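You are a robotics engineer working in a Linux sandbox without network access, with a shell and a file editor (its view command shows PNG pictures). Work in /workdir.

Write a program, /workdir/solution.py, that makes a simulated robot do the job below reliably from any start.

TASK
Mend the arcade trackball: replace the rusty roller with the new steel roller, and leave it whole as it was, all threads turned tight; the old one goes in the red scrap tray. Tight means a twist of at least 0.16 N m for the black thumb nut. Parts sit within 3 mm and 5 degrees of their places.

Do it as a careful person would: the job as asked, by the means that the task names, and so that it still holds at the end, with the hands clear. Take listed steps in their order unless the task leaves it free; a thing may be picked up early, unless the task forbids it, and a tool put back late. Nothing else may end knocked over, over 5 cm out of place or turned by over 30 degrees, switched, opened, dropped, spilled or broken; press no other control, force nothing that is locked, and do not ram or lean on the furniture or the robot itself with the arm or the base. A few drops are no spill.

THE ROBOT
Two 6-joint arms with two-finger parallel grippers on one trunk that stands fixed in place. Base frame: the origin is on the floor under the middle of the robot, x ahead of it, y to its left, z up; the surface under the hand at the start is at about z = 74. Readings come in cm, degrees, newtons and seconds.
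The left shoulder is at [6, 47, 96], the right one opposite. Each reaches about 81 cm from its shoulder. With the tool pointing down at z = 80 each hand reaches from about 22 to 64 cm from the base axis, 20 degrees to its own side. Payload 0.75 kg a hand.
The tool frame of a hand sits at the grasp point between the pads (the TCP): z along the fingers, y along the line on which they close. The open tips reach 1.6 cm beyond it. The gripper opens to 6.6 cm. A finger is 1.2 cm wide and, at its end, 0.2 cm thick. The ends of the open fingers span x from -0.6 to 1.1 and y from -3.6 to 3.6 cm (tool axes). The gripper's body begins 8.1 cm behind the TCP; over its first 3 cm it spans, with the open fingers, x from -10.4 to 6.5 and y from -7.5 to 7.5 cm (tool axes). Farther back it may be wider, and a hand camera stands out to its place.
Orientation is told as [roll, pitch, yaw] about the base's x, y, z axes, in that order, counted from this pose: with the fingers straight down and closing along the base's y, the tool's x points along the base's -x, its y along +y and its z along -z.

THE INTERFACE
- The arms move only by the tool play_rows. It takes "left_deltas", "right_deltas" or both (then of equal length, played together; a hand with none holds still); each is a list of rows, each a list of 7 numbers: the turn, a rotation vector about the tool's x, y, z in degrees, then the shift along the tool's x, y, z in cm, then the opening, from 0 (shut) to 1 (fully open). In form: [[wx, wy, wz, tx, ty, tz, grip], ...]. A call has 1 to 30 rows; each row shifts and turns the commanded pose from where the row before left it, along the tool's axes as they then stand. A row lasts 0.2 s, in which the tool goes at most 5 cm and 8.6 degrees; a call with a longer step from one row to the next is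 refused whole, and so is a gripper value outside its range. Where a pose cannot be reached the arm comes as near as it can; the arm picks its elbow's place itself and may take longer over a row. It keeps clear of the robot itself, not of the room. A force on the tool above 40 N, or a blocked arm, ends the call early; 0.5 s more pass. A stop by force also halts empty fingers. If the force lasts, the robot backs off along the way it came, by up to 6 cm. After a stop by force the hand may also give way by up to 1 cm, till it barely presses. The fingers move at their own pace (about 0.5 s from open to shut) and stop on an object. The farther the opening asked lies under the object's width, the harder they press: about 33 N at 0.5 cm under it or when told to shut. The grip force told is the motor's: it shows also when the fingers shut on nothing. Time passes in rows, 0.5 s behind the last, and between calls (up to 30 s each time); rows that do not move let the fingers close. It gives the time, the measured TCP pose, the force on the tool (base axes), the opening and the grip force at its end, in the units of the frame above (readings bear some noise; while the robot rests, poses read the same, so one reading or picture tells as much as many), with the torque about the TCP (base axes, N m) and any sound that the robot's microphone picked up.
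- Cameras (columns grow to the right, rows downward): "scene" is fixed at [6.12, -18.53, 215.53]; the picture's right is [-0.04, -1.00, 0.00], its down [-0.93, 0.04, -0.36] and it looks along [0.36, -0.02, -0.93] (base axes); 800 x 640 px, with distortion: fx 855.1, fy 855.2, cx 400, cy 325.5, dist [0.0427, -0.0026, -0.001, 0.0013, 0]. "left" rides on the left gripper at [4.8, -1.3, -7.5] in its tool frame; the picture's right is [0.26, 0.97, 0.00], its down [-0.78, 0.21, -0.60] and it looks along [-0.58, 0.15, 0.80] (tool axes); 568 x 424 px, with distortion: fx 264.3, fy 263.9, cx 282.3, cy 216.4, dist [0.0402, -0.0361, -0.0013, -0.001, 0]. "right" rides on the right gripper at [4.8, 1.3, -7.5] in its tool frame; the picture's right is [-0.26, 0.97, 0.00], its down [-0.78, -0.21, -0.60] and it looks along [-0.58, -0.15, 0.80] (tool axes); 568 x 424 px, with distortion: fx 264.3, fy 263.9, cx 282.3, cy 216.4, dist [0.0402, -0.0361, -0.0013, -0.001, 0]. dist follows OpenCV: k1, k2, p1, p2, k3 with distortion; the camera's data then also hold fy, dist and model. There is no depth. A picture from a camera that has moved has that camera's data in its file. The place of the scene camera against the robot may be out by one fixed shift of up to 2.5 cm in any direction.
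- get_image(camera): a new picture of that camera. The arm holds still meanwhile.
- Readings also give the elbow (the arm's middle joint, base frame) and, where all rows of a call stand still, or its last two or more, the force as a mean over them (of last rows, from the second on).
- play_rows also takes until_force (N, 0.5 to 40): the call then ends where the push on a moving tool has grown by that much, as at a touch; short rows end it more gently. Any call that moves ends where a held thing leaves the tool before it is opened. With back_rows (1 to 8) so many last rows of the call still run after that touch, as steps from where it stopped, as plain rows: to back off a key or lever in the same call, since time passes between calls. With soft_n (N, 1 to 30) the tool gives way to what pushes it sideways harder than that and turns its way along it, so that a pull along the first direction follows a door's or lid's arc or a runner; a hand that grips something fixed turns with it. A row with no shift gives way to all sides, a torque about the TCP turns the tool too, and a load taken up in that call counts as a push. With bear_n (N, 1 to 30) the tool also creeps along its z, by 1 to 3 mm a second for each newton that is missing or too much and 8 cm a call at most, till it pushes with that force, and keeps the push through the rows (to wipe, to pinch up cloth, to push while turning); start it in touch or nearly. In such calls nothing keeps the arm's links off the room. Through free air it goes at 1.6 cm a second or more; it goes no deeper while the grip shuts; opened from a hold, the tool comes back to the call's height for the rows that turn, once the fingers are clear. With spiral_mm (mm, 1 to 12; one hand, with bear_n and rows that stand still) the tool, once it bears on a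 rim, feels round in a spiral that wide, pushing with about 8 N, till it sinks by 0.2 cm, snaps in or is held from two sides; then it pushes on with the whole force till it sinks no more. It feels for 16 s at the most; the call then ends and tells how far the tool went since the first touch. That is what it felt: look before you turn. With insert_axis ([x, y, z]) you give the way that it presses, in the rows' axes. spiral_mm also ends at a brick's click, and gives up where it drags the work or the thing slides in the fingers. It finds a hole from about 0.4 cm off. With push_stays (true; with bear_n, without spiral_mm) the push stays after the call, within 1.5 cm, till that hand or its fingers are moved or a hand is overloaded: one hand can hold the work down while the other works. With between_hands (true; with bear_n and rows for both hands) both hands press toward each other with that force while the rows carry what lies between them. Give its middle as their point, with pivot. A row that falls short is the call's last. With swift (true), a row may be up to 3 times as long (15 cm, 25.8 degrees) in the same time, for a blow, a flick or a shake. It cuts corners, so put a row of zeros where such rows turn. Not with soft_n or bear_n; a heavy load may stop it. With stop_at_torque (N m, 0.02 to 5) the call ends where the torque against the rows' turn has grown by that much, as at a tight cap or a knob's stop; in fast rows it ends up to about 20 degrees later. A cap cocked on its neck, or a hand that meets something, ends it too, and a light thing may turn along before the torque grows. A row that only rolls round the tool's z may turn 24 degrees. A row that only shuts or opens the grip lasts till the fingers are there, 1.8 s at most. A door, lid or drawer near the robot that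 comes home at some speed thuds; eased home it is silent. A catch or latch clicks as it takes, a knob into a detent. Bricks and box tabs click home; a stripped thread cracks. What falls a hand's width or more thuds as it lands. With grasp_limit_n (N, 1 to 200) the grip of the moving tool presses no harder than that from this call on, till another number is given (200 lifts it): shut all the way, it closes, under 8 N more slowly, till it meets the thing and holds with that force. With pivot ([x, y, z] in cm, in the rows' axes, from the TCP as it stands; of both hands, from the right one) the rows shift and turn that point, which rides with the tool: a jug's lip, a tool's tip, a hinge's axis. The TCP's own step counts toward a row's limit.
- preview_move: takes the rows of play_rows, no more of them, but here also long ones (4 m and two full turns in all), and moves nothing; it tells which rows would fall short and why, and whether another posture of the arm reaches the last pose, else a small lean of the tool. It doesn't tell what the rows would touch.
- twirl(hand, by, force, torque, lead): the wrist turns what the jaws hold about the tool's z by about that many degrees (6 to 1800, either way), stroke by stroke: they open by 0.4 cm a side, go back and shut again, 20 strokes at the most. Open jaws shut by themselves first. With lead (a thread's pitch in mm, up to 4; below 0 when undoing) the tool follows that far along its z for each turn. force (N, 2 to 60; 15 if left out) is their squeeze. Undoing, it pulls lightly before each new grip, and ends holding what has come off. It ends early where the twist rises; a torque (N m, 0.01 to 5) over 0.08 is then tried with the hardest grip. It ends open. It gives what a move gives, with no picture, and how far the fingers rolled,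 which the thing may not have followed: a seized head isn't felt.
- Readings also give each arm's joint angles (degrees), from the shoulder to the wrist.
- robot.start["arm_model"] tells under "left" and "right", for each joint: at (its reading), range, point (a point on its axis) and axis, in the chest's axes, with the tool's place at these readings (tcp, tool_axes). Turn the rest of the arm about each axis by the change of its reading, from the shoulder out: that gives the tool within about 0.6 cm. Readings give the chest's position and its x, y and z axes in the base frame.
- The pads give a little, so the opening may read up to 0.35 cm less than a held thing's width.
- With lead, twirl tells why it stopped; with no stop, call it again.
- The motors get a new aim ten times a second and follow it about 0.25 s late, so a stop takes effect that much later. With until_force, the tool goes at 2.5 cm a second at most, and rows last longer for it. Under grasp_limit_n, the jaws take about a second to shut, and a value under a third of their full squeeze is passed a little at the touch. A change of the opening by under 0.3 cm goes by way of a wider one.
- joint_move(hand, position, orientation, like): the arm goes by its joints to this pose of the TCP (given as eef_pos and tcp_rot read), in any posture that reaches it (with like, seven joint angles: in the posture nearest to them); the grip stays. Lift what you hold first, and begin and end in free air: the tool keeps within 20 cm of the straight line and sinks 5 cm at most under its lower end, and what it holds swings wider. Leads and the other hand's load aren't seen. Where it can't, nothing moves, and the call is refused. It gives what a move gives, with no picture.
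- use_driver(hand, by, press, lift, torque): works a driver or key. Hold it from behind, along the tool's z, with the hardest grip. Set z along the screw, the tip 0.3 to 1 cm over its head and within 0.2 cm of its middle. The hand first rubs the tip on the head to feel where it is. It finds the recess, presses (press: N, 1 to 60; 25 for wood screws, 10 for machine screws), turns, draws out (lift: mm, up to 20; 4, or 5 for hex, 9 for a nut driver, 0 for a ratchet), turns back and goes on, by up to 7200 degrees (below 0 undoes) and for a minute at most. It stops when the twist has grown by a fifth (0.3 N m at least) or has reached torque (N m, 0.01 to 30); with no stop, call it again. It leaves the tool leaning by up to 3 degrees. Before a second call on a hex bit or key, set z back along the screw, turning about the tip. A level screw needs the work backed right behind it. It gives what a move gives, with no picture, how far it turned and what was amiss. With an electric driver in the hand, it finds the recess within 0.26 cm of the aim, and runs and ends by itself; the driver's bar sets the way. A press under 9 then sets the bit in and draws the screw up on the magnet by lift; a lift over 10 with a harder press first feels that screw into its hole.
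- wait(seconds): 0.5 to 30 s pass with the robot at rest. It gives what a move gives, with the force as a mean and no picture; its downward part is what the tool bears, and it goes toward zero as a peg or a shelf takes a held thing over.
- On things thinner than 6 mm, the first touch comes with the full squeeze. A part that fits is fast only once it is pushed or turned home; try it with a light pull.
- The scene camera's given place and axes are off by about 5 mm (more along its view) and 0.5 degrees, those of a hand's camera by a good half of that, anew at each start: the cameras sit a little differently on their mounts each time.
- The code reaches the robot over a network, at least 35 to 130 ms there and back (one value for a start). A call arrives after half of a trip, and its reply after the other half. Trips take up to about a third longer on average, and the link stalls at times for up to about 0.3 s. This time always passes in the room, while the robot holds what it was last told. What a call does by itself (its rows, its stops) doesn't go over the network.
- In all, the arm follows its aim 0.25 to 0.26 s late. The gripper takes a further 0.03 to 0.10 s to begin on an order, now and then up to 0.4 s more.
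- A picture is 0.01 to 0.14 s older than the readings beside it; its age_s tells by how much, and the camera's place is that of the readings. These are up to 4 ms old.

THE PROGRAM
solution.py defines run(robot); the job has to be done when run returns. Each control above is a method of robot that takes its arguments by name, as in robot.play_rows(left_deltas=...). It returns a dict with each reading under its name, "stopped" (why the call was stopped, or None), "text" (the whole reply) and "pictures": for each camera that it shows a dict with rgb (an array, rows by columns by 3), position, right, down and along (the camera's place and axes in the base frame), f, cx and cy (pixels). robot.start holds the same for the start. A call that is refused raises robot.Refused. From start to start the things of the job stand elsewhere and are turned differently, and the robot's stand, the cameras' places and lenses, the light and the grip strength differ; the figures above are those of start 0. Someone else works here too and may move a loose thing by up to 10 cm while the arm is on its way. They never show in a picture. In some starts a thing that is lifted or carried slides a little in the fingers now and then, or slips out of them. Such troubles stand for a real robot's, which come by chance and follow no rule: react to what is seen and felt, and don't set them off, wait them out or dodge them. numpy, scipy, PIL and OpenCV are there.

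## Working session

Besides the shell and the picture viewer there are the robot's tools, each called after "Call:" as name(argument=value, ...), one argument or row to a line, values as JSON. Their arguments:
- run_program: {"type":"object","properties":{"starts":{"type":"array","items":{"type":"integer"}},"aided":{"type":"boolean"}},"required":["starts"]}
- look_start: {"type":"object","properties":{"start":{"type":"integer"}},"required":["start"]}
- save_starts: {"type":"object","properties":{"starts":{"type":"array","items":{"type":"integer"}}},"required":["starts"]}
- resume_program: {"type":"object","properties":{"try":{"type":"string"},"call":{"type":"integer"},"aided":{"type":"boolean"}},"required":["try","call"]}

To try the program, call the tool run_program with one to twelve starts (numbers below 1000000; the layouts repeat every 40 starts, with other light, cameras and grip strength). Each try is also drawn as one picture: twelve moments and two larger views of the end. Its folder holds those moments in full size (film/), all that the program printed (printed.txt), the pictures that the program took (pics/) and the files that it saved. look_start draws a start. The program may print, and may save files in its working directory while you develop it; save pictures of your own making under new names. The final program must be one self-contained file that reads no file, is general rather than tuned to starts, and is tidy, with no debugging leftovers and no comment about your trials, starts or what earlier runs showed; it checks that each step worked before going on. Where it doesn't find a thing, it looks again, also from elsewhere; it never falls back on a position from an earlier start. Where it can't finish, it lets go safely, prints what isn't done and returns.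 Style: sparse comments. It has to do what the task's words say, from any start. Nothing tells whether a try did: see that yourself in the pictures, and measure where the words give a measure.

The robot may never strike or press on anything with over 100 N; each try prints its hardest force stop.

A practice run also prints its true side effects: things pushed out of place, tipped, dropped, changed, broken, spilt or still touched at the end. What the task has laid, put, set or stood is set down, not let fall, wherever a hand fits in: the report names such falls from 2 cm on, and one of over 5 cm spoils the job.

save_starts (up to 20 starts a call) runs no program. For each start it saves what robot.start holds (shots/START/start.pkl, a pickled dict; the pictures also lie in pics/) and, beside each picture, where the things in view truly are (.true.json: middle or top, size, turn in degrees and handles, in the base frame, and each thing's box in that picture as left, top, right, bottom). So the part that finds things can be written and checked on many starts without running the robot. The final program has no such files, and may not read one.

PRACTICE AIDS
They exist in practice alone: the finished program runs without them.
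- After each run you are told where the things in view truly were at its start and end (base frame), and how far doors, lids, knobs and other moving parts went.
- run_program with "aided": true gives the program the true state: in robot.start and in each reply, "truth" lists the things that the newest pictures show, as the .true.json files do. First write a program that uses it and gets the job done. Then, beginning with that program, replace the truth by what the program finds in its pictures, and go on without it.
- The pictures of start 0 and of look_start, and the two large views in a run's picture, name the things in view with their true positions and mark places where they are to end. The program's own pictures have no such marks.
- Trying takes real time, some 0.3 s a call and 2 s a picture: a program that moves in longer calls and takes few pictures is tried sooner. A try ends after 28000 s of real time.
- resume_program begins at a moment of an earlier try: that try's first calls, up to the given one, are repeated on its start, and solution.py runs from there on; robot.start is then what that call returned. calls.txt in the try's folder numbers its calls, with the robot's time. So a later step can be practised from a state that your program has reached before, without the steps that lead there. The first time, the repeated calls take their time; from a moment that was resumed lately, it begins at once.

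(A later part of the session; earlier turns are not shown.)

```bash
cd /workdir && cat src/d_arm.py
```

```text
# ---------------------------------------------------------------- arms

JOINTS = [0, 1, 3, 4, 5, 6]
SLACK = np.array([0.08, 1.2, 0.22, 0, 0, 0])
# Spread of the unknowns between readings and truth: joint zeros, the arm's foot, the tool.
ERROR_SPREAD = np.array([1, 1, 1, 3, 3, 3, 0.3, 0.3, 2, 3, 3, 3, 0.25, 0.25, 0.25, 0.07, 0.07, 0.12])


class Arm:
    """One arm, calibrated by its own camera and driven with its joints' friction made up for."""

    def __init__(self, robot, side):
        self.robot, self.side = robot, side
        model, start = robot.start['arm_model'][side], robot.start
        chest = frame(start['chest position'], turn(turn_of(np.array(start['chest axes']).T)))
        self.axes = np.array([unit(chest[:3, :3] @ model['axis'][j]) for j in JOINTS])
        self.points = apply(chest, np.array(model['point'])[JOINTS])
        self.zero, self.limits = np.array(model['at'])[JOINTS], np.array(model['range'])[JOINTS]
        self.tool = chest @ frame(model['tcp'], turn(turn_of(np.array(model['tool_axes']).T)))
        shoulder, elbow, wrist = self.points[[1, 2, 4]]
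        self.span = norm(elbow - shoulder) + norm(wrist - elbow)
        self.hand_length = norm(self.tool[:3, 3] - wrist)
        self.base, self.errors, self.mount = HOME, np.zeros(len(ERROR_SPREAD)), CAMERA_MOUNT[side]
        self.opening, self.load, self.hold = FULL_OPENING, None, None
        self.take(start)
        self.aim, self.goal, self.play = self.q, self.q, np.zeros(6)

    def chain(self, q):
        """Tool pose and Jacobian in the base frame."""
        T, axes, points = HOME, [], []
        for axis, point, angle in zip(self.axes, self.points, q - self.zero):
            axes.append(T[:3, :3] @ axis)
            points.append(apply(T, point))
            R = turn(axis * angle)
            T = T @ frame(point - R @ point, R)
        T = T @ self.tool
        return T, np.r_[np.transpose(axes), np.radians(np.cross(axes, T[:3, 3] - points)).T]

    def solve(self, goal, q, damping=1e-5):
        for _ in range(12):
            T, J = self.chain(q)
            step = np.linalg.solve(J.T @ J + damping * np.eye(6), J.T @ gap(goal, T))
            q = q + step * min(1, 15 / max(np.abs(step).max(), 1e-9))
            if np.abs(step).max() < 0.005:
                break
        return q

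    def pose_of(self, q, errors=None):
        errors = self.errors if errors is None else errors
        return twist(errors[6:12]) @ self.base @ self.chain(q + errors[:6])[0] @ twist(errors[12:])

    def joints_for(self, pose, q):
        goal = inv(twist(self.errors[6:12]) @ self.base) @ pose @ inv(twist(self.errors[12:]))
        return self.solve(goal, q + self.errors[:6]) - self.errors[:6]

    @property
    def pose(self):
        return self.pose_of(self.q)

    @property
    def shoulder(self):
        return apply(twist(self.errors[6:12]) @ self.base, self.points[1])

    def bearing(self, point):
        return heading(point - self.shoulder)

    def wrist(self, pose):
        return pose[..., :3, 3] - pose[..., :3, 2] * self.hand_length

    def spare_reach(self, pose):
        return self.span - norm(self.wrist(pose) - self.shoulder, axis=-1)

    def attitude(self, pose):
        """The tool's lean (a rotation vector) and its roll away from the arm's plane."""
        lean = swing(-Z, pose[:3, 2])
        return lean, wrap(heading(-turn(-lean) @ pose[:3, 0]) - self.bearing(self.wrist(pose)))

    def strain(self, poses):
        """How awkward each of an array of tool poses is; infinite if it is out of reach."""
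        spare = self.spare_reach(poses)
        lean = np.degrees(np.arccos(np.clip(-poses[..., 2, 2], -1, 1)))
        roll = np.abs(wrap(heading(-poses[..., :3, 0]) - self.bearing(self.wrist(poses))))
        strain = lean + lean ** 2 / 50 + roll / 40 + 25 * np.maximum(2.2 - spare, 0)
        return np.where((spare > 1) & (spare < self.span - 24) & (roll < 160), strain, np.inf)

    def take(self, reply):
        side = self.side
        R = Rotation.from_euler('xyz', reply[side + '_tcp_rot'], degrees=True).as_matrix() @ FINGERS_DOWN
        q = np.array(reply[side + '_joint angles'], float)[JOINTS]
        T, J = self.chain(q)
        trust = np.array([1, 1, 1, 50, 50, 50])
        miss = gap(frame(reply[side + '_eef_pos'], R), T)
        self.q = q + np.linalg.solve(J.T * trust @ J + 0.3 * np.eye(6), J.T @ (trust * miss))
        self.width, self.reply = reply[side + '_width'], reply

    def slack(self, q):
        """Half the range over which each joint's aim can move while friction holds the joint."""
        slack = SLACK.copy()
        slack[1] *= np.interp(norm((self.wrist(self.chain(q)[0]) - self.points[1])[:2]), (20, 60), (0.6, 1))
        return slack

    def drive(self, path, rest=1, touching=False, **options):
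        """Takes the joints through a list of angles."""
        aimed, rows = self.chain(self.aim)[0], []
        grip = float(np.clip(self.opening / FULL_OPENING, 0, 1))
        if not np.all(np.abs(np.diff([self.goal, *path], axis=0)) < 30):
            raise Stuck(f'the {self.side} arm has no smooth way to its goal')
        for goal in path:
            slack = self.slack(goal)
            play = np.clip(self.play + 12 * (goal - self.goal), -slack, slack)
            self.aim, self.goal, self.play = self.aim + goal - self.goal + play - self.play, goal, play
            step = inv(aimed) @ self.chain(self.aim)[0]
            aimed, spin, shift = aimed @ step, turn_of(step[:3, :3]), step[:3, 3]
            parts = int(max(norm(spin) / 8.5, norm(shift) / 4.9)) + 1
            rows += [[*(spin / parts).tolist(), *(turn(-spin * k / parts) @ shift / parts).tolist(), grip]
                     for k in range(parts)]
        rows += [[0.0] * 6 + [grip]] * rest
        for first in range(0, len(rows), 30):
            self.take(self.robot.play_rows(**{self.side + '_deltas': rows[first:first + 30]}, **options))
            if self.reply['stopped'] or 'out of reach' in self.reply['text']:
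                self.aim, self.goal, self.play = self.q, self.q, np.zeros(6)
                self.check_load()
                raise Mishap(f"the {self.side} arm stopped short: {self.reply['stopped'] or 'out of reach'}")
            self.check_load()
        if not touching:
            slack = self.slack(self.goal)
            self.play = np.clip(self.play + 3 * (self.q - self.goal) * (np.abs(self.play) < slack), -slack, slack)
            self.goal = self.q

    def check_load(self):
        thing = self.load
        if thing:
            thing.pose = self.pose @ self.hold
            if self.width < thing.width - 0.6 or 'left the tool' in str(self.reply['stopped']):
                self.load = None
                raise Mishap(f'the {thing.name} slipped out of the fingers')

    def fine_joints_for(self, pose, q):
        """Like joints_for, but the sticky shoulder stays and the hand tips a little about its jaws instead."""
        def miss(q):
            off = inv(pose) @ self.pose_of(q)
            return np.r_[turn_of(off[:3, :3]) * [0.04, 0.015, 0.04], apply(off, PINCH) - PINCH]

        free = np.delete(np.eye(6), 1, axis=0)
        for _ in range(3):
            now = miss(q)
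            J = np.transpose([miss(q + e) - now for e in free * 0.01]) / 0.01
            q = q - np.linalg.lstsq(J, now, rcond=None)[0] @ free
        return q

    def follow(self, poses, fine=False, **options):
        path = [self.goal]
        for pose in poses:
            path.append((self.fine_joints_for if fine else self.joints_for)(pose, path[-1]))
        return self.drive(path[1:], **options)

    def line(self, start, goal, pace=2.5):
        """Poses on the way to a goal, turning the wrist the way round that its joint allows."""
        (lean0, roll0), (lean1, roll1) = self.attitude(start), self.attitude(goal)
        yaw0 = self.bearing(self.wrist(start)) + roll0
        yaw1 = yaw0 + roll1 - roll0 + wrap(self.bearing(self.wrist(goal)) - self.bearing(self.wrist(start)))
        way = goal[:3, 3] - start[:3, 3]
        count = int(max(norm(way) / pace, np.hypot(yaw1 - yaw0, norm(lean1 - lean0)) / 7)) + 1
        poses = []
        for share in np.arange(1, count + 1) / count:
            R = turn(lean0 + (lean1 - lean0) * share) @ hand_axes(yaw0 + (yaw1 - yaw0) * share)
            pose = frame(start[:3, 3] + way * share, R)
            inward = unit((self.shoulder - self.wrist(pose)) * [1, 1, 0])
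            poses.append(frame(inward * max(0.0, 0.5 - self.spare_reach(pose))) @ pose)
        return poses

    def move(self, *goals, pace=2.5, **options):
        poses = [self.pose_of(self.goal)]
        for goal in goals:
            poses += self.line(poses[-1], goal, pace)
        return self.follow(poses[1:], **options)

    def settle(self, goal, within=0.06, tries=8, fine=False):
        """Creeps to a nearby goal in free air."""
        for _ in range(tries):
            if norm((apply(goal, PINCH) - apply(self.pose, PINCH)) * [1, 1, 0.5]) < within \
                    and (fine or norm(gap(goal, self.pose)[:3]) < 1.2 + 4 * within):
                break
            q = self.joints_for(goal, self.q)
            if fine or abs(q - self.q)[1] < 0.9:
                q = self.q + 0.7 * (self.fine_joints_for(goal, self.q) - self.q)
            # The controller ignores tiny steps unless a wiggle of the wrist goes with them.
            self.drive([q + [0, 0, 0, 0, 0, 1.5], q])

    def go(self, goal, within, pace, tries=8):
        self.move(goal, pace=pace)
        self.settle(goal, within, tries)

    def grip(self, opening, **options):
        self.opening = opening
        self.drive([], rest=3, touching=True, **options)
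        return self.width

    def look(self):
        self.drive([], rest=2, touching=True)
        view = View(self.robot.get_image(camera=self.side)['pictures'][self.side])
        view.q, view.width = self.q, self.width
        return self.place_camera(view)

    def place_camera(self, view):
        view.T = self.pose_of(view.q) @ self.mount
        view.blind[:] = 0
        for corners, side in itertools.product((FINGER, KNUCKLE), (-1, 1)):
            pixels = view.project((corners + Y * view.width / 2) * [1, side, 1], self.mount)
            cv2.fillConvexPoly(view.blind, cv2.convexHull(np.clip(pixels, -9999, 9999).astype(np.int32)), 1)
        view.blind = cv2.dilate(view.blind, np.ones((7, 7), np.uint8))
        return view

    def viewpoint(self, point, distance, yaw, pitch=0.0):
        """A pose from which the camera has a point just ahead of the fingertips, leaning if it must."""
        local = self.mount[:3, 3] + unit(np.array([2.2, 0, 1.6]) - self.mount[:3, 3]) * distance
        outward = np.cross(unit((point - self.shoulder) * [1, 1, 0]), Z)
        for lean in range(0, 60, 2):
            pose = hand_at(point, turn(outward * lean) @ hand_axes(yaw, pitch), local)
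            if self.spare_reach(pose) > 1.5:
                break
        return pose

    def fit_mount(self, views):
        """Finds how the camera sits on the hand from the outline of the open fingers."""
        nominal, view = CAMERA_MOUNT[self.side], views[0]
        light = np.mean([np.log(np.minimum(v.smooth.max(2), 150) + 25) for v in views], axis=0)
        points, ahead, sides = [], [], []
        for side in (-1, 1):
            for a, b, shares in ((ROOT_BACK, TIP_BACK, np.linspace(0.15, 0.95, 24)),
                                 (TIP_BACK, TIP_FRONT, np.linspace(0.25, 0.75, 6)),
                                 (TIP_OUTER, ROOT_OUTER, np.linspace(0.06, 0.6, 16))):
                for share in shares:
                    points.append((a + (b - a) * share + Y * view.width / 2) * [1, side, 1])
                    ahead.append(points[-1] + (b - a) * [0.01, 0.01 * side, 0.01])
                    sides.append([side, -side])
        x = np.zeros(6)
        for reach in (24, 16, 10, 6, 4, 3):
            pixels = view.project(points, nominal @ twist(x))
            along = view.project(ahead, nominal @ twist(x)) - pixels
            normals = along[:, ::-1] * sides / norm(along, axis=1)[:, None]
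            steps = np.arange(-reach - 1, reach + 1.1, 0.25)
            profile = sample(light, pixels[:, None] + normals[:, None] * steps[:, None])
            found = pixels + normals * steps[4:-4][(profile[:, 8:] - profile[:, :-8]).argmax(1)][:, None]
            x = robust_fit(lambda x: 2 * ((view.project(points, nominal @ twist(x)) - found) * normals).sum(1),
                           x, np.array([0.3, 0.3, 0.3, 0.25, 0.25, 0.4]), reach / 1.5)
        self.mount = nominal @ twist(x)

    def fit_to_marks(self, marks):
        """Fits the arm's errors to (view, point, pixel) sightings."""
        def residuals(errors):
            return np.concatenate([view.project(point, self.pose_of(view.q, errors) @ self.mount) - pixel
                                   for view, point, pixel in marks]) * 4

        for scale in (400, 60, 16):
            self.errors = robust_fit(residuals, self.errors, ERROR_SPREAD * max(1, scale / 16), scale)

    def fit_to_edges(self, views, things, board):
        """Fits the arm's errors and the board's place to the edges seen. Gives the share of them that fits."""
        def bodies(x):
            return [(thing.shapes, thing.pose) for thing in things] + [(board.shapes, board.pose @ flat((*x[-2:], 0), x[-3]))]

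        def residuals(x):
            cameras, poses = [self.pose_of(view.q, x[:-3]) @ self.mount for view in views], bodies(x)
            return np.concatenate([((views[v].project(apply(poses[b][1], points), cameras[v]) - pixels) * normals).sum(1)
                                   for v, b, (points, pixels, normals, _) in matches])

        x = np.r_[self.errors, 0, 0, 0]
        for reach in (10, 7, 5, 3, 2):
            matches = [(v, b, self.place_camera(view).edges(shapes, T, reach, bodies(x)))
                       for v, view in enumerate(views) for b, (shapes, T) in enumerate(bodies(x))]
            x = robust_fit(residuals, x, np.r_[ERROR_SPREAD / 2, 0.5, 0.5, 0.5], reach / 2, steps=2)
            self.errors = x[:-3]
        share = (np.abs(residuals(x)) < 1.5).sum() / max(sum(match[2][3] for match in matches), 1)
        board.pose = bodies(x)[-1][1]
        for view in views:
            self.place_camera(view)
        return share
```

```bash
cd /workdir && cat src/e_bench.py
```

```text
# ---------------------------------------------------------------- the bench

CLUTTER_HEIGHT = 2.2
TOO_AWKWARD = 130
GOOD_FIT = 0.42


class Bench:
    """Knows where things are, and moves them about without touching others."""

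    def __init__(self, robot):
        self.robot = robot
        self.right, self.left = self.arms = Arm(robot, 'right'), Arm(robot, 'left')
        self.board, self.tray, self.ring, self.housing = Board(), Tray(), Ring(), Housing()
        self.cover, self.ball, self.nut = Cover(), Ball(), Nut()
        self.old, self.new = Roller('rusty roller', 'rust'), Roller('new roller', 'steel')
        self.sound = Roller('sound roller', 'steel')
        self.things = [self.tray, self.ring, self.housing, self.cover, self.ball, self.nut, self.old, self.new, self.sound]
        self.assembly = [self.housing]
        self.working = self.scene_camera = self.chart = None

    @property
    def held(self):
        return self.working and self.working.load

    def bodies(self, *without):
        return [(thing.shapes, thing.pose) for thing in self.things if thing.pose is not None and thing not in without]

    def ground(self, points):
        inside = (np.abs(apply(inv(self.board.pose), points)[..., :2]) < self.board.shapes[0].half[:2]).all(-1)
        return np.where(inside, 0, -self.board.thickness)

    def level(self, points, *without):
        """Height of the ground under points, or of the deck of a thing that stands there."""
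        level = self.ground(points)
        for thing in self.things:
            if thing.deck is not None and thing.pose is not None and thing not in without:
                outer = thing.shapes[0]
                over = (np.abs(apply(inv(thing.pose), points) - outer.centre) < outer.half)[..., :2].all(-1)
                level = np.where(over, np.maximum(level, thing.pose[2, 3] + thing.deck), level)
        return level

    def note(self, thing, pose):
        """Records where a thing is; assembled parts shift together."""
        shift = pose @ inv(thing.pose)
        for other in self.assembly if thing in self.assembly and thing.deck is not None else [thing]:
            other.pose = shift @ other.pose

    def mount(self, thing, host, seat):
        thing.pose = host.pose @ seat
        self.assembly.append(thing)

    def unmount(self, thing):
        self.assembly = [part for part in self.assembly if part is not thing]

    def nearest(self, point):
        return min(self.arms, key=lambda arm: (arm.load is None, norm(point - arm.shoulder)))

    # ---- getting to know the place

    def scene(self):
        for arm in self.arms:
            if not arm.load:
                self.park(arm)
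        view = View(self.robot.get_image(camera='scene')['pictures']['scene'])
        if self.scene_camera is not None:
            view.T = self.scene_camera
        return view

    def survey(self):
        for _ in range(3):
            view = self.scene()
            table = lambda _: TABLE_HEIGHT + Board.thickness
            score, pose = search([view], TRACKBALL_SIGNS, (45, 0), 45, table, range(0, 360, 6), step=0.4)[0]
            if score > 0.2:
                break
        else:
            raise Stuck('the trackball is not in view')
        pose = fit_part([view], Cover.shapes, pose @ Housing.cover_seat, SLIDING, reaches=(5, 3, 2))[0]
        self.right.base = self.left.base = Housing.cover_seat @ inv(pose)
        self.scene_camera = view.T = self.right.base @ view.T
        self.housing.pose = HOME
        self.mount(self.ball, self.housing, Housing.ball_seat)
        self.mount(self.cover, self.housing, Housing.cover_seat)
        self.mount(self.nut, self.cover, Cover.nut_seat)
        pose = search([view], Board.signs, (0, 0), 30, lambda _: 0, Board.yaws, step=0.5)[0][1]
        self.board.pose = fit_part([view], Board.shapes, pose, SLIDING, self.bodies(), (8, 5, 3, 2))[0]
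        views = [view]
        views += self.calibrate(self.right, [((3, -14, 0), 27, 50, 0), ((8, -24, 0), 27, -20, -15), ((-8, -12, 0), 26, -20, -10)])
        views += self.calibrate(self.left, [((5, 14, 0), 25, -40, 0), ((3, 28, 0), 27, 20, -15), ((-8, 12, 0), 24, 20, -10)])
        self.chart = Chart(self.ground)
        for view in views:
            self.chart.add_view(view)
        self.chart.add_thing(self.housing)
        for thing in (self.tray, self.ring, self.new):
            self.find(thing, [pose for _, pose in self.spot(thing, views, (0, 0), 42)])

    def calibrate(self, arm, surroundings):
        """Looks at the closed trackball from many sides to learn how the arm's readings are off."""
        top, mirror = np.array([0, 0, 6.8]), 1 if arm is self.right else -1
        stations = [(top, distance, roll * mirror, pitch) for distance, roll, pitch in
                    ((24, -20, 0), (20, 45, 0), (19, -75, 0), (16, -130, 0), (16, -20, 15), (16, 120, -5))]
        views, marks = [], []
        for point, distance, roll, pitch in stations + surroundings:
            view = self.look_at(arm, np.array(point, float), distance, roll, pitch)
            views.append(view)
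            arm.fit_mount(views)
            if len(views) <= 3:
                marks += self.sight_trackball(arm.place_camera(view), top)
                arm.fit_to_marks(marks)
            if len(views) == 3:
                arm.fit_to_edges(views, self.assembly, self.board)
        if arm.fit_to_edges(views, self.assembly, self.board) < 0.5:
            raise Stuck(f'the pictures of the {arm.side} hand do not agree with its readings')
        return views

    def sight_trackball(self, view, top):
        expected, scale = view.project(top), view.pixels_per_cm(top)
        area = np.pi * (2.3 * scale) ** 2
        balls = [c for c, a in view.blobs('yellow') if 0.3 * area < a < 2.5 * area and norm(c - expected) < 130]
        marks = [(view, top, pixel) for pixel in balls[:1]]
        for bar in Cover.bars * len(marks):
            point = apply(self.cover.pose, bar.centre)
            near = view.project(point) + balls[0] - expected
            marks += [(view, point, c) for c, _ in view.blobs('orange', area / 10) if norm(c - near) < 2.5 * scale][:1]
        return marks

    # ---- finding things

    def spot(self, thing, views, centre, reach):
        """Places where a thing seems to lie, with their scores."""
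        found = search(views, thing.signs, centre, reach, lambda points: self.level(points, thing), thing.yaws,
                       self.bodies(thing))
        return [(score, pose @ thing.resting) for score, pose in found if score > 0.08]

    def fit(self, thing, views, guess, freedom):
        fits = [fit_part(views, thing.shapes, guess, freedom, self.bodies(), reaches)
                for reaches in ((14, 8, 5, 3, 2), (4, 3, 2))]
        return max(fits, key=lambda fit: fit[1])

    def track(self, thing, views):
        """Corrects a thing's pose by a little. Tells whether it was seen there."""
        pose, share = self.fit(thing, views, thing.pose, SLIDING)
        if share > GOOD_FIT:
            self.note(thing, pose)
        return share > GOOD_FIT

    def inspect(self, thing, guess):
        """Looks for a thing from three sides near a guessed pose. Gives the views if it is found."""
        for _ in range(2):
            point, arm = guess[:3, 3], self.nearest(guess[:3, 3])
            distance = 13 + thing.shapes[0].half.max()
            views = [self.look_at(arm, point, distance, roll) for roll in (70, 0, -70)]
            for view in views:
                self.chart.add_view(view)
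            fits = [(score, *self.fit(thing, views, pose, SLIDING if thing in self.assembly else thing.freedom))
                    for score, pose in [(0.7, guess), *self.spot(thing, views, point, 12)]]
            _, guess, share = max(fits, key=lambda fit: fit[0] * fit[2] ** 2)
            if share < GOOD_FIT:
                break
            if norm(guess[:3, 3] - point) < 3:
                thing.pose = guess if thing.pose is None else thing.pose
                self.note(thing, guess)
                self.chart.add_thing(thing)
                return views
        return None

    def find(self, thing, guesses=None):
        """Gets a thing's exact pose, searching ever more widely if it is not where it should be."""
        def leads():
            yield from [thing.pose] if guesses is None else guesses
            centre = (HOME if thing.pose is None else thing.pose)[:3, 3] * [1, 1, 0]
            for spread in (9, 25):
                views = [self.scene()]
                for point in (centre + [x * 8, y * spread, 0] for y in (1, 0, -1) for x in (-1, 1)):
                    views.append(self.look_at(self.nearest(point), point, 26, 0, -10))
                yield from (pose for _, pose in self.spot(thing, views, centre, 2 * spread))

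        for guess in leads():
            views = self.inspect(thing, guess)
            if views:
                return views
        raise Stuck(f'the {thing.name} was not found')

    # ---- moving about

    def room(self, points, *without):
        """Distance of points from the nearest known thing."""
        flat_points = points.reshape(-1, 3)
        room = np.full(len(flat_points), 9.0)
        for shapes, T in self.bodies(*without):
            local = apply(inv(T), flat_points)
            near = np.flatnonzero((np.abs(local - shapes[0].centre) < shapes[0].half.max() + 4).all(1))
            for shape in shapes:
                if shape.solid:
                    room[near] = np.minimum(room[near], shape.distance(local[near]))
        return room.reshape(points.shape[:-1])

    def is_free(self, arm, poses, margin=1.2):
        points = hand_points(max(arm.width, arm.opening))
        if arm.load:
            points = np.r_[points, apply(arm.hold, arm.load.surface())]
        points = apply_each(poses, points)
        return min(self.room(points, arm.load).min(), points[..., 2].min() - CLUTTER_HEIGHT) > margin

    def park(self, arm):
        goal = frame(arm.shoulder + arm.base[:3, :3] @ [20, -0.15 * arm.points[1][1], 7], arm.base[:3, :3] @ hand_axes(0))
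        if arm is self.working:
            self.travel(arm, goal)
            self.working = None
        else:
            arm.move(goal)

    def travel(self, arm, goal):
        """Goes up just high enough to pass over everything, across, and down to the goal."""
        if self.working not in (None, arm):
            self.park(self.working)
        self.working, start = arm, arm.pose
        for level in np.arange(min(start[2, 3], goal[2, 3]), 32, 0.7):
            up, over = (raised(pose, max(level - pose[2, 3], 0)) for pose in (start, goal))
            if self.is_free(arm, [up, *arm.line(up, over, 1.0)]):
                break
        arm.move(up, over, goal, pace=1.2 if arm.load else 2.5)

    def look_at(self, arm, point, distance=16, roll=0, pitch=0):
        arm.opening = 0 if arm.load else FULL_OPENING
        for farther in range(20):
            pose = arm.viewpoint(point, distance + farther, arm.bearing(point) + roll, pitch)
            if self.is_free(arm, pose, 1.5):
                break
        self.travel(arm, pose)
        return arm.look()

    # ---- choosing how to hold things and where to put them

    def costs(self, arm, thing, tools):
        """How awkward and how cramped each of an array of tool poses is."""
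        costs = arm.strain(tools)
        possible = costs < TOO_AWKWARD
        points = apply_each(tools[possible], hand_points(thing.opening))
        height = points[..., 2] - self.ground(points)
        room = np.min([self.room(points, thing), height + 0.15,
                       np.maximum(self.chart.room(points), height - CLUTTER_HEIGHT)], axis=0)
        costs[possible] += 150 * np.maximum(0.35 - room.min(-1, initial=9), 0)
        return costs

    def stance(self, arm, thing, pose, hold):
        """The best tool pose that has a thing, held in this way, at a pose."""
        tools = pose @ thing.spins @ inv(hold)
        costs = self.costs(arm, thing, tools)
        if costs.min() > TOO_AWKWARD + 20:
            raise Mishap(f'the {arm.side} hand cannot get at the {thing.name} there')
        return tools[costs.argmin()]

    def grasp_costs(self, thing, pose):
        """The cost of each arm (rows) holding a thing at a pose by each of its grasps (columns)."""
        grasps, penalties = (np.array(column, float) for column in zip(*thing.grasps))
        tools = pose @ thing.spins[:, None] @ grasps
        return np.array([self.costs(arm, thing, tools).min(0) for arm in self.arms]) + penalties / 2

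    def choose(self, thing, *costs):
        """The arm and the hold that suit all these grasp costs best."""
        total = np.where(np.max(costs, axis=0) < TOO_AWKWARD, sum(costs), np.inf)
        if np.isinf(total.min()):
            raise Stuck(f'neither hand can take the {thing.name} where it has to go')
        arm, grasp = np.unravel_index(total.argmin(), total.shape)
        return self.arms[arm], inv(thing.grasps[grasp][0])

    def free_spot(self, thing, near, yaw, arms):
        """A resting pose close to a point, in easy reach of the arms, with room for fingers all round."""
        spots = np.array(list(itertools.product(range(-40, 41), range(-40, 41), [0.0])))
        spots[:, 2] = self.ground(spots)
        outline = apply(flat((0, 0, 0), yaw), thing.surface(2)) * [1, 1, 0] + Z * 0.5
        reach = np.array([norm((spots - arm.shoulder)[:, :2], axis=1) for arm in arms])
        off_board = (spots[:, 2] < 0) * 3 * norm(outline, axis=1).max()
        costs = norm(spots - near, axis=1) + 5 * np.maximum(np.abs(reach - 43) - 13, 0).max(0) + off_board
        for spot in spots[np.argsort(costs)]:
            if self.chart.room(spot + outline).min() > 2 and self.room(spot + outline, thing).min() > 3.5 \
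                    and (self.level(spot + outline + 1.5 * np.sign(outline), thing) == spot[2]).all():
                return flat(spot, yaw) @ thing.resting
        raise Stuck(f'there is no free place for the {thing.name}')

    # ---- handling

    def reach_for(self, arm, thing, hold, guide=None):
        """Brings the open fingers round a thing, checking on the way where it (or its guide) is."""
        guide = guide or thing
        grasp = inv(thing.pose) @ self.stance(arm, thing, thing.pose, hold)
        arm.opening = FULL_OPENING
        self.travel(arm, thing.pose @ grasp @ frame(Z * -5))
        for depth in (-1.8, 0):
            if not self.track(guide, [arm.look()]):
                raise Mishap(f'the {guide.name} is not where it was')
            arm.grip(thing.opening)
            arm.go(thing.pose @ grasp @ frame(Z * depth), 0.08, pace=0.4 - depth / 4)
        return grasp

    def pick(self, arm, thing, hold):
        self.reach_for(arm, thing, hold)
        if abs(arm.grip(0, grasp_limit_n=FULL_GRIP) - thing.width) > 0.3:
            raise Mishap(f'the fingers missed the {thing.name}')
        arm.load, arm.hold = thing, inv(arm.pose) @ thing.pose
        arm.move(raised(arm.pose, 1.5), pace=0.4)

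    def check_hold(self, arm, view):
        """Sees how the load really sits in the fingers."""
        thing, pivot = arm.load, arm.pose @ frame(PINCH)
        fits = []
        for angle, slide in itertools.product((0, -15, 15, -35, 35), (0, 0.5)):
            guess = pivot @ twist([0, angle, 0, 0, 0, slide]) @ inv(pivot) @ arm.pose @ arm.hold
            fits.append(fit_part([view], thing.shapes, guess, PINCHED, self.bodies(), pivot=pivot))
        pose, share = max(fits, key=lambda fit: fit[1] + 0.15 * (fit is fits[0]))
        if share > GOOD_FIT:
            thing.pose, arm.hold = pose, inv(arm.pose) @ pose

    def hover(self, arm, host, seat, height):
        """Brings the load exactly over a seat. Gives the tool pose that would have it seated."""
        thing = arm.load
        self.travel(arm, raised(self.stance(arm, thing, host.pose @ seat, arm.hold), height + 2))
        for _ in range(2):
            view = arm.look()
            self.check_hold(arm, view)
            if host is not self.board and len(view.outline(host.shapes, host.pose, self.bodies())[0]) > 40:
                if not self.track(host, [view]):
                    raise Mishap(f'the {host.name} is not where it was')
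            tool = self.stance(arm, thing, host.pose @ seat, arm.hold)
            arm.go(raised(tool, height), 0.05, pace=0.6)
        return tool

    def release(self, arm, opening):
        arm.load = None
        arm.grip(max(opening, arm.width))
        arm.move(arm.pose @ frame(Z * -3.5), pace=0.7)

    def place(self, arm, host, seat):
        thing = arm.load
        tool = self.hover(arm, host, seat, 1.4)
        arm.go(raised(tool, 0.08), 0.11, pace=0.25, tries=3)
        self.release(arm, thing.opening)
        thing.pose = host.pose @ seat

    def persist(self, attempt, *things):
        """Repeats an attempt until it succeeds; after a mishap it backs away and finds the things anew."""
        upset = False
        for _ in range(TRIES):
            try:
                if upset and self.working and not self.held:
                    self.release(self.working, self.working.width + 0.8)
                for thing in things * upset:
                    if thing not in (self.held, self.board):
                        self.find(thing)
                upset = False
                if attempt():
                    return
            except Mishap as mishap:
                print(f'Trying again, because {mishap}.')
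                upset = True
        raise Stuck(f'{TRIES} tries with the {things[-1].name} failed')

    def route(self, thing, host, seat):
        """Arm, hold, host and seat for a thing's next move: straight there, or first to where it can be taken anew."""
        goal = host.pose @ seat
        here, there = self.grasp_costs(thing, thing.pose), self.grasp_costs(thing, goal)
        if isinstance(thing, Roller) and (here + there).min() > here.min() + there.min() + 35:
            middle = (self.right.shoulder + self.left.shoulder) / 2 + self.right.base[:3, :3] @ X * 35
            goal = self.free_spot(thing, middle * [1, 1, 0], heading(goal[:3, 0]), self.arms)
            host, seat, there = self.board, inv(self.board.pose) @ goal, self.grasp_costs(thing, goal)
        return (*self.choose(thing, here, there), host, seat)

    def bring(self, thing, host, seat, within):
        """Moves a thing onto a seat of a host, until it is seen to sit there."""
        def attempt():
            target = host, seat
            if not self.held:
                arm, hold, *target = self.route(thing, host, seat)
                self.pick(arm, thing, hold)
            self.place(self.working, *target)
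            views = self.find(thing)
            if target[0] is not self.board:
                self.track(host, views)
            return thing.distance_from(host.pose @ seat) < within

        self.unmount(thing)
        self.persist(attempt, host, thing)

    def set_aside(self, thing):
        point = thing.pose[:3, 3] * [1, 1, 0]
        spot = self.free_spot(thing, point, heading(thing.pose[:3, 0]), [self.nearest(point)])
        self.bring(thing, self.board, inv(self.board.pose) @ spot, 2.5)
```

```bash
cd /workdir && cat src/f_job.py; cat dev/mk.py dev/dbg.py dev/t1.py dev/hooks.py dev/m20.py dev/ed.py
```

```text
# ---------------------------------------------------------------- the job

THREAD_PITCH, THREAD_TURNS = 0.1, 5.7
GENTLE_GRIP = 15
TIGHT = 0.3


class Swivel:
    """A hand that swings to and fro about the nut's axis; `middle` is its pose at angle zero in the nut's frame."""

    def __init__(self, arm, nut, middle):
        self.arm, self.nut, self.middle, self.angle = arm, nut, middle, 0
        lean = norm(swing(-Z, middle[:3, 2]))
        self.limit = np.interp(lean, (0, 4, 10, 20), (70, 50, 38, 27))

    @property
    def torque(self):
        return self.arm.reply[self.arm.side + '_wrist_torque'][2]

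    def pose(self, angle, height=0.0):
        return self.nut.pose @ flat(Z * height, angle) @ self.middle

    def to(self, angle, height=0.0, touching=True):
        angles = np.linspace(self.angle, angle, int(abs(angle - self.angle) / 7) + 2)[1:]
        self.arm.follow([self.pose(between, height) for between in angles], fine=True, touching=touching)
        self.angle = angle

    def regrip(self, angle, force):
        self.arm.grip(Nut.opening)
        self.to(angle, touching=False)
        self.arm.settle(self.pose(angle), 0.1, tries=4, fine=True)
        if abs(self.arm.grip(0, grasp_limit_n=force) - Nut.width) > 0.3:
            raise Mishap('the fingers missed the thumb nut')
        self.arm.hold = inv(self.arm.pose) @ self.nut.pose


class Job(Bench):
    """Takes the trackball apart, swaps the roller and puts it together again."""
    turns = 0.0
    empty_seat = None

    def on_stud(self, turns):
        return raised(self.cover.pose @ Cover.nut_seat, np.clip(turns, 0, THREAD_TURNS) * THREAD_PITCH)

    def nut_is_on(self):
        if self.nut.distance_from(self.on_stud(self.turns)) > 0.5:
            self.unmount(self.nut)
        return self.nut in self.assembly

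    def nut_hold(self, *poses):
        poses = raised(self.on_stud(0), 1), *poses
        return self.choose(self.nut, *[self.grasp_costs(self.nut, pose) for pose in poses])

    def reach_nut(self):
        self.nut.pose = self.on_stud(self.turns)
        arm, hold = self.nut_hold()
        return Swivel(arm, self.nut, self.reach_for(arm, self.nut, hold, self.cover))

    def strokes(self, way):
        """Turns the nut about once round, up (1) or down (-1) its thread, pausing after each stroke."""
        hand = self.reach_nut()
        for _ in range(int(np.ceil(170 / hand.limit))):
            hand.regrip(-way * hand.limit, FULL_GRIP if way > 0 and self.turns < 0.2 else GENTLE_GRIP)
            self.turns += way * hand.limit / 180
            self.nut.pose = self.on_stud(self.turns)
            hand.to(way * hand.limit)
            yield hand
        self.release(hand.arm, Nut.opening)

    def comes_free(self, arm):
        """Pulls lightly on the held nut and watches whether the cover stays behind."""
        def over_cover():
            return apply(inv(self.fit(self.cover, [arm.look()], self.cover.pose, TUMBLING)[0]) @ arm.pose, PINCH)[2]

        arm.grip(0, grasp_limit_n=FULL_GRIP)
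        before, start, joints = over_cover(), arm.pose, arm.goal
        for lift in np.arange(0.3, 1.8, 0.15):
            arm.follow([raised(start, lift)], fine=True, touching=True)
            if (arm.pose - start)[2, 3] > 0.4:
                break
        if over_cover() - before > 0.25:
            self.unmount(self.nut)
            arm.load = self.nut
        else:
            arm.drive([joints], touching=True)
        return arm.load is self.nut

    def loosen_nut(self):
        while self.nut_is_on():
            if self.turns > 2 * THREAD_TURNS:
                raise Stuck('the thumb nut does not come off')
            for hand in self.strokes(1):
                if self.turns > THREAD_TURNS and self.comes_free(hand.arm):
                    break
        return True

    def start_nut(self, offset):
        """Presses the nut on the stud and turns it. Tells whether the thread has taken."""
        if not self.held:
            arm, hold = self.nut_hold(self.nut.pose)
            self.pick(arm, self.nut, hold)
        arm = self.working
        tool = self.hover(arm, self.cover, frame(offset + Z * THREAD_TURNS * THREAD_PITCH) @ Cover.nut_seat, 1)
        loose = Nut()
        loose.pose = tool @ arm.hold
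        hand = Swivel(arm, loose, inv(arm.hold))
        hand.angle = min(hand.limit, 45)
        arm.go(hand.pose(hand.angle, 0.4), 0.04, pace=0.4)
        for height in (0.1, -0.2, -0.5):
            hand.to(hand.angle, height)
        hand.to(-hand.angle, -0.5)
        arm.load = None
        if self.comes_free(arm):
            return False
        self.release(arm, Nut.opening)
        self.turns = THREAD_TURNS - 0.2
        self.mount(self.nut, self.cover, inv(self.cover.pose) @ self.on_stud(self.turns))
        return True

    def tighten_nut(self):
        """Runs the nut down with a grip that slips before it is tight, then tightens it in small steps."""
        while self.turns > 0.3:
            for hand in self.strokes(-1):
                if hand.torque > TIGHT / 2 and self.turns < 1:
                    self.turns = 0
        firm = 0
        for _ in range(25):
            hand = self.reach_nut()
            hand.regrip(min(hand.limit, 30), FULL_GRIP)
            while hand.torque < TIGHT and hand.angle > -hand.limit:
                hand.to(hand.angle - 4)
            firm = firm + 1 if hand.torque >= TIGHT else 0
            self.release(hand.arm, Nut.opening)
            if firm == 2:
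                return True
        raise Stuck('the thumb nut does not come tight')

    def unscrew_nut(self):
        self.persist(self.loosen_nut, self.cover, self.nut)
        self.set_aside(self.nut)

    def screw_nut(self):
        offsets = itertools.cycle([np.zeros(3)] * 2 + circle(0.15, 0, 4) + circle(0.25, 0, 6))
        self.persist(lambda: (self.nut_is_on() or any(self.start_nut(next(offsets)) for _ in range(3)))
                     and self.tighten_nut(), self.cover, self.nut)

    def rest_ball(self):
        if norm((self.new.pose - self.ring.pose)[:2, 3]) < 9:
            self.set_aside(self.new)
        self.bring(self.ball, self.ring, Ring.seat, 0.5)

    def scrap_roller(self):
        views = self.find(self.housing)
        body = np.linspace(-X, X, 9) * 1.5
        rust = [colour_at(views, 'rust', apply(self.housing.pose @ seat, body)).mean() for seat in Housing.roller_seats]
        if max(rust) < 0.3:
            raise Stuck('neither roller looks rusty')
        self.empty_seat = Housing.roller_seats[np.argmax(rust)]
        self.mount(self.sound, self.housing, Housing.roller_seats[np.argmin(rust)])
        self.mount(self.old, self.housing, self.empty_seat)
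        yaw = heading((inv(self.tray.pose) @ self.old.pose)[:3, 0])
        self.bring(self.old, self.tray, flat(Z * Tray.deck, yaw) @ Roller.resting, 3)

    def install(self, thing, seat):
        self.find(self.housing)
        self.bring(thing, self.housing, seat, 0.25)
        self.mount(thing, self.housing, seat)

    def steps(self):
        return [('find the parts', self.survey),
                ('take off the thumb nut', self.unscrew_nut),
                ('take off the cover', lambda: self.set_aside(self.cover)),
                ('take out the ball', self.rest_ball),
                ('put the rusty roller in the scrap tray', self.scrap_roller),
                ('seat the new roller', lambda: self.install(self.new, self.empty_seat)),
                ('seat the ball', lambda: self.install(self.ball, Housing.ball_seat)),
                ('seat the cover', lambda: self.install(self.cover, Housing.cover_seat)),
                ('screw the thumb nut tight', self.screw_nut)]

    def clear_hands(self):
        arm = self.working
        if arm and arm.load:
            self.set_aside(arm.load)
        elif arm and arm.opening < FULL_OPENING:
            self.release(arm, arm.width + 0.8)
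        if self.working:
            self.park(self.working)


def run(robot):
    job = Job(robot)
    steps = job.steps()
    try:
        while steps:
            steps[0][1]()
            print('Done:', steps.pop(0)[0])
    except (Stuck, robot.Refused) as trouble:
        print(f'Stopped, because {trouble}. Not done:', '; '.join(name for name, _ in steps))
    try:
        job.clear_hands()
    except (Stuck, robot.Refused) as trouble:
        print(f'The hands could not be drawn back, because {trouble}.')
import sys, glob, pickle, base64
main = sys.argv[1]
s = ''.join(open(f).read() for f in sorted(glob.glob('src/[a-z]_*.py'))) + open('dev/dbg.py').read() + open('dev/t1.py').read() + open('dev/hooks.py').read()
if len(sys.argv) > 2:
    L = pickle.load(open(sorted(glob.glob(f'runs/{sys.argv[2]}*/log.pkl'), key=len)[0], 'rb'))
    st = dict(arms=L['arms'], model=L['start']['arm_model'], extra=L.get('extra'))
    s += f"\nimport base64\nSTATE = pickle.loads(base64.b64decode({base64.b64encode(pickle.dumps(st))!r}))\n"
    s += '''
def resume(robot):
    robot.start.setdefault('arm_model', STATE['model'])
    arms = Arm(robot, 'right'), Arm(robot, 'left')
    for a in arms:
        for k, v in STATE['arms'][a.side].items(): setattr(a, k, v)
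        a.opening = 0 if robot.start[a.side + '_grasp_force'] > 3 else a.width
    return arms
'''
open('solution.py', 'w').write(s + open(f'dev/{main}.py').read())


# ---- dev only
import pickle
np.set_printoptions(precision=2, suppress=True, linewidth=200)
LOG = []
TAG = ['']
TRUTH = {}
def note_truth(r):
    for t in r.get('truth') or []:
        if 'centre' in t: TRUTH[t['name']] = t
class Spy:
    def __init__(self, robot):
        self.r = robot; self.start = robot.start; self.Refused = robot.Refused; self.n = 0; note_truth(robot.start)
    def __getattr__(self, name):
        def call(**k):
            out = getattr(self.r, name)(**k); self.n += 1; note_truth(out); NCALL[0] = self.n
            odd = [l for l in out['text'].split('\n') if not l.startswith(('time', 'left_', 'right_', 'chest', 'taken')) and 'joints allow' not in l and 'stops so far' not in l]
            if odd: print('  !', self.n, odd)
            return out
        return call
NCALL = [0]
_vinit = View.__init__
def _init(self, picture):
    _vinit(self, picture)
    self.rec = dict(tag=TAG[0], n=NCALL[0], lens={k: x for k, x in picture.items() if k != 'rgb'}, png=cv2.imencode('.png', self.rgb)[1], T=self.T, q=None, width=None, blind=cv2.imencode('.png', self.blind)[1], truth=dict(TRUTH))
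    LOG.append(self.rec)
View.__init__ = _init
def dump(arms=(), extra=None):
    pickle.dump(dict(views=LOG, extra=extra, arms={a.side: dict(base=a.base, errors=a.errors, mount=a.mount) for a in arms}, start={k: v for k, v in arms[0].robot.start.items() if k != 'pictures'}), open('log.pkl', 'wb'))

def tr(*names):
    return ' | '.join(f"{' '.join(n.split()[::len(n.split())-1 or 1])} {t['centre']} y{t['yaw']} t{t['tilt']}" for n, t in TRUTH.items() if any(k in n for k in names))

NAMES = {'scrap tray': 'red scrap tray', 'housing': 'arcade trackball housing', 'cover': 'cream trackball cover', 'ball': 'large yellow ball', 'thumb nut': 'black thumb nut', 'rusty roller': 'rusty roller', 'new roller': 'new steel roller'}
def true_pose(name, truth=None):
    truth = TRUTH if truth is None else truth
    if name == 'ball rest': return flat((9, -18.4, 0))
    if NAMES.get(name) not in truth or 'blue work board' not in truth: return None
    b = truth['blue work board']['centre']; O = np.array([b[0] - 7.5, b[1], 74.8])
    t = truth[NAMES[name]]; c = t['centre'] - O
    if 'roller' in name:
        tilt = 0 if c[2] > 1.4 else 5.2
        return flat(c, t['yaw']) @ frame(R=turn(Y * -tilt)) @ frame(X * -.3)
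    if name == 'scrap tray': return flat(c * [1, 1, 0], t['yaw'] + 90)
    if name == 'housing': return flat(c * [1, 1, 0], t['yaw'] + 90) @ frame(X * -.85)
    if name == 'cover': return flat(c, t['yaw'] + 90) @ frame((-.85, 0, .61))
    return flat(c)
_place = Arm.place_camera
def _pc(self, view):
    view.side, view.hand = self.side, self.pose_of(view.q)
    _place(self, view)
    view.rec.update(T=view.T, q=view.q, width=view.width, side=view.side, hand=view.hand, blind=cv2.imencode('.png', view.blind)[1])
    return view
Arm.place_camera = _pc
def show(arm, tag, goal=None):
    r = arm.reply
    print(NCALL[0], tag, 'miss', None if goal is None else gap(goal, arm.pose), 'lead', arm.aim - arm.q, 'w', arm.width, 'F', r[arm.side + '_contact_force'], r[arm.side + '_wrist_torque'])

def wrap_method(cls, name, after=None, before=None):
    f = getattr(cls, name)
    def g(self, *a, **k):
        old = TAG[0]
        if before: before(self, *a, **k)
        try: out = f(self, *a, **k)
        finally: TAG[0] = old
        if after: after(self, out, *a, **k)
        return out
    setattr(cls, name, g)
def err(thing, pose=None):
    T = true_pose(thing.name)
    if T is None: return ''
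    P = thing.pose if pose is None else pose
    d = (P - T)[:3, 3]
    ang = '' if thing.name in ('ball', 'thumb nut', 'ball rest') else ' y%.0f' % wrap(heading(P[:3, 0]) - heading(T[:3, 0]))
    tilt = np.degrees(np.arcsin(P[2, 0])) if 'roller' in thing.name else np.degrees(np.arccos(min(P[2, 2], 1)))
    return f"err{d}{ang} t{tilt:.0f}/{TRUTH[NAMES[thing.name]]['tilt'] if thing.name in NAMES else ''}"
SHARES = []
_fit = fit_part
def fit_part(*a, **k):
    out = _fit(*a, **k); SHARES.append(round(out[1], 2)); return out
def shares():
    s = ' '.join('%.2f' % x for x in SHARES); SHARES.clear(); return s
def tag(t):
    TAG[0] = t; SHARES.clear()
def P(*a): print(NCALL[0], *a)
def felt(arm): return f"w{arm.width} F{arm.reply[arm.side + '_contact_force']} tz{arm.reply[arm.side + '_wrist_torque'][2]}"
JOB = []
wrap_method(Bench, '__init__', lambda s, o, *a: JOB.append(s))
def notes(s, view):
    view.rec['notes'] = view.notes = {t.name: t.pose for t in JOB[0].things}; view.notes['load'] = s.load and s.load.name
wrap_method(Arm, 'look', notes)
wrap_method(Bench, 'scene', lambda s, v: (v.rec.update(T=v.T), notes(s.right, v)))
wrap_method(Arm, 'fit_to_edges', lambda s, o, v, *a: len(v) > 3 and P('cal', s.side, '%.2f' % o))
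wrap_method(Bench, 'inspect', lambda s, o, t, g: P('  inspect', t.name, shares(), o and (t.pose[:3, 3], err(t))), lambda s, t, g: tag('inspect ' + t.name))
wrap_method(Bench, 'track', lambda s, o, t, v: P('    track', t.name, shares(), err(t)), lambda s, t, v: SHARES.clear())
wrap_method(Bench, 'check_hold', lambda s, o, a, v: P('    hold', a.load.name, shares()[:4], gap(a.hold, HOLD[0]), err(a.load)), lambda s, a, v: (SHARES.clear(), HOLD.__setitem__(0, a.hold)))
HOLD = [None]
wrap_method(Bench, 'choose', lambda s, o, t, *c: (t is not s.nut or len(c) > 1) and P('  choose', t.name, o[0].side, ['%.0f' % x.ravel()[sum(c).argmin()] for x in c], ['%.0f' % x.min() for x in c]))
wrap_method(Bench, 'reach_for', None, lambda s, a, t, *r: tag('reach ' + t.name))
wrap_method(Bench, 'pick', lambda s, o, a, t, h: P('  picked', t.name, felt(a), 'lean %.0f roll %.0f' % (norm(a.attitude(a.pose)[0]), a.attitude(a.pose)[1])))
wrap_method(Bench, 'hover', None, lambda s, a, *r: tag('hover ' + a.load.name))
wrap_method(Bench, 'release', None, lambda s, a, *r: a.load and P('  release', a.load.name, felt(a), a.load.pose[:3, 3]))
STROKES = []
def sw(s, o, *a, **k):
    if k.get('touching', True): STROKES.append('%d' % round(100 * s.torque) + ('(%.2f %.2f %.2f F%.0f)' % (*((s.arm.pose @ s.arm.hold) - s.nut.pose)[:3, 3], s.arm.reply[s.arm.side + '_contact_force'][2]) if len(a) > 1 else ''))
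wrap_method(Swivel, 'to', sw)
def nut_truth():
    N, C = true_pose('thumb nut'), true_pose('cover')
    return '' if N is None else f"nut{apply(inv(C @ Cover.nut_seat), N[:3, 3])} y{TRUTH['black thumb nut']['yaw']:.0f} t{TRUTH['black thumb nut']['tilt']} cover{gap(C, HOME)[2:5]}"
def strokes(s, a, *r):
    if STROKES: P('  twist', *STROKES, 'turns %.2f' % s.turns, 'Fz', a.reply[a.side + '_contact_force'][2], nut_truth()); STROKES.clear()
wrap_method(Job, 'release', None, strokes)
FITS = []
wrap_method(Bench, 'fit', lambda s, o, t, v, *a: FITS.append((apply(inv(o[0]) @ v[0].hand, PINCH)[2], o[1], v[0].hand[2, 3], s.working.reply[s.working.side + '_contact_force'][2])))
wrap_method(Job, 'comes_free', lambda s, o, a: P('  pull', o, 'gap %.2f->%.2f share %.2f %.2f z %.2f->%.2f F %.0f->%.0f' % tuple(np.transpose(FITS[-2:]).ravel()), nut_truth()), strokes)
def verdict():
    H = true_pose('housing')
    if H is None: return
    J = JOB[0]
    print('END housing', gap(H, HOME)[2:5], *[f"{n} {gap(true_pose(n), H @ s)[2 if n in ('cover', 'new roller') else 3:]}" for n, s in (('new roller', Housing.roller_seats[0]), ('ball', Housing.ball_seat), ('cover', Housing.cover_seat), ('thumb nut', Housing.cover_seat @ Cover.nut_seat))])

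_run = run
def run(robot):
    import time, traceback
    t0 = time.time(); robot = Spy(robot)
    try: _run(robot)
    except Exception: print(traceback.format_exc()[-900:])
    verdict(); dump(JOB[0].arms)
    print('calls', NCALL[0], 'pics', len(LOG), 'real %.0f cpu %.0f' % (time.time() - t0, time.process_time()), 'sim', JOB[0].right.reply['time'])
def sub(f, a, b):
    s=open(f).read(); assert s.count(a)==1, (f,a,s.count(a)); open(f,'w').write(s.replace(a,b))
def between(f, a, b, new):
    s=open(f).read(); i=s.index(a); j=s.index(b,i+1) if b else len(s); open(f,'w').write(s[:i]+new+s[j:])
A,B,C,D,E,F=['/workdir/src/'+n+'.py' for n in 'a_geom b_parts c_vision d_arm e_bench f_job'.split()]
```

```bash
cd /workdir && cat dev/o.py; ls runs | tail -20; ls runs/031_start0 runs/030_start6; free -m; nproc; df -h /workdir | tail -1
```

```text
import glob, pickle, sys, time
for _f in sorted(glob.glob('/workdir/src/[a-z]_*.py')): exec(compile(open(_f).read(), _f, 'exec'))
np.set_printoptions(precision=2, suppress=True, linewidth=200)
def load(run, which=None):
    L = pickle.load(open(sorted(glob.glob(f'/workdir/runs/{run}*/log.pkl'), key=len)[0], 'rb'))
    views = []
    for i, d in enumerate(L['views']):
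        if which is not None and not (which(i, d) if callable(which) else i in which): continue
        v = View(dict(d['lens'], rgb=cv2.imdecode(d['png'], 1)))
        v.T, v.q, v.width, v.truth, v.n, v.tag, v.i, v.notes = d['T'], d['q'], d['width'], d['truth'], d['n'], d['tag'], i, d.get('notes')
        v.run = run; v.blind = cv2.imdecode(d['blind'], 0); v.hand = d.get('hand'); v.side = d.get('side')
        views.append(v)
    load.L = L
    return views
def ortho(v, origin, u, w, ur, wr, s=60, T=np.eye(4), grid=True):
    """picture of the plane origin + a*u + b*w; a to the right, b up"""
    a, b = np.meshgrid(np.arange(ur[0], ur[1], 1 / s), np.arange(wr[1], wr[0], -1 / s))
    px = v.project(apply(T, np.array(origin, float) + a[..., None] * u + b[..., None] * w)).astype(np.float32)
    im = cv2.remap(v.rgb, px, None, cv2.INTER_CUBIC)
    im = (255 * (im / 255) ** .6).astype(np.uint8)[..., ::-1].copy()
    if grid:
        for k in range(int(np.ceil(ur[0])), int(ur[1]) + 1):
            for m in range(int(np.ceil(wr[0])), int(wr[1]) + 1):
                cv2.drawMarker(im, (int((k - ur[0]) * s), int((wr[1] - m) * s)), (0, 255, 0), 0, 5)
            cv2.putText(im, str(k), (int((k - ur[0]) * s) - 5, 12), 0, .4, (255, 0, 255))
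        for m in range(int(np.ceil(wr[0])), int(wr[1]) + 1): cv2.putText(im, str(m), (2, int((wr[1] - m) * s) + 4), 0, .4, (255, 0, 255))
    return im
def tile(ims, cols, name='m'):
    h, w = max(i.shape[0] for i in ims), max(i.shape[1] for i in ims)
    out = np.zeros(((len(ims) + cols - 1) // cols * h, cols * w, 3), np.uint8)
    for k, i in enumerate(ims): out[k // cols * h:k // cols * h + i.shape[0], k % cols * w:k % cols * w + i.shape[1]] = i
    cv2.imwrite(f'/workdir/pics/{name}.png', out)
def big(v, s=1.5, gamma=.7):
    im = cv2.resize((255 * (v.rgb / 255) ** gamma).astype(np.uint8)[..., ::-1], None, fx=s, fy=s, interpolation=cv2.INTER_CUBIC)
    cv2.putText(im, f'{getattr(v, "i", "")} n{getattr(v, "n", "")} {getattr(v, "tag", "")}', (3, 14), 0, .5, (255, 0, 255))
    return im
def dots(im, px, s, col=(0, 255, 0), r=1):
    for p in np.clip(np.reshape(px, (-1, 2)), -999, 9999): cv2.circle(im, tuple((((p + .5) * s - .5) * 8).astype(int).tolist()), int(r * 8), col, -1, cv2.LINE_AA, 3)
    return im
def tri(*obs):
    A, b = np.zeros((3, 3)), np.zeros(3)
    for v, px in obs:
        o = v.T[:3, 3]; d = unit(v.at_height(px, -50) - o); M = np.eye(3) - np.outer(d, d); A += M; b += M @ o
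    return np.linalg.solve(A, b)
exec('NAMES =' + open('/workdir/dev/dbg.py').read().split('NAMES =')[1].split('_place =')[0])
def crop(v, p, half=70, s=2.5, px=(), gamma=.8):
    im = big(v, s, gamma)
    for q, col in px: dots(im, q, s, col)
    c = np.clip(v.project(p), half, np.array(v.rgb.shape[1::-1]) - half)
    x, y = ((c - half) * s).astype(int); im = im[y:y + int(2 * half * s), x:x + int(2 * half * s)].copy()
    cv2.putText(im, f'{getattr(v, "run", "")} {v.i}', (3, 14), 0, .5, (255, 0, 255))
    return im

THINGS = {t.name: t for t in (Tray(), Ring(), Housing(), Cover(), Ball(), Nut(), Roller('rusty roller', 'rust'), Roller('new roller', 'steel'), Roller('sound roller', 'steel'))}
def bodies_of(v): return [(THINGS[n].shapes, T) for n, T in v.notes.items() if n != 'load' and T is not None]
def overlay(v, name, T=None, s=1.5, reach=3, im=None):
    th = THINGS[name]; T = v.notes[name] if T is None else T
    im = big(v, s) if im is None else im
    dots(im, v.project(apply(T, v.outline(th.shapes, T, bodies_of(v))[0])), s, (0, 0, 255), 1.3)
    return dots(im, v.edges(th.shapes, T, reach, bodies_of(v))[1], s, (0, 255, 0), 1.1)
026_start13
026_start2
026_start20
026_start26
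027_start0
027_start10
027_start18
027_start22
027_start36
027_start37
027_start8
027_start9
028_start37
029_start37
030_start5
030_start6
031_start0
031_start37
031_start5
031_start6
runs/030_start6:
calls.txt
film
film.png
log.pkl
pics
printed.txt
solution.py

runs/031_start0:
pics
printed.txt
solution.py
               total        used        free      shared  buff/cache   available
Mem:            3987         364        3539          13         305        3622
Swap:              0           0           0
2
/dev/vda        252G  2.6G   79G   4% /
```

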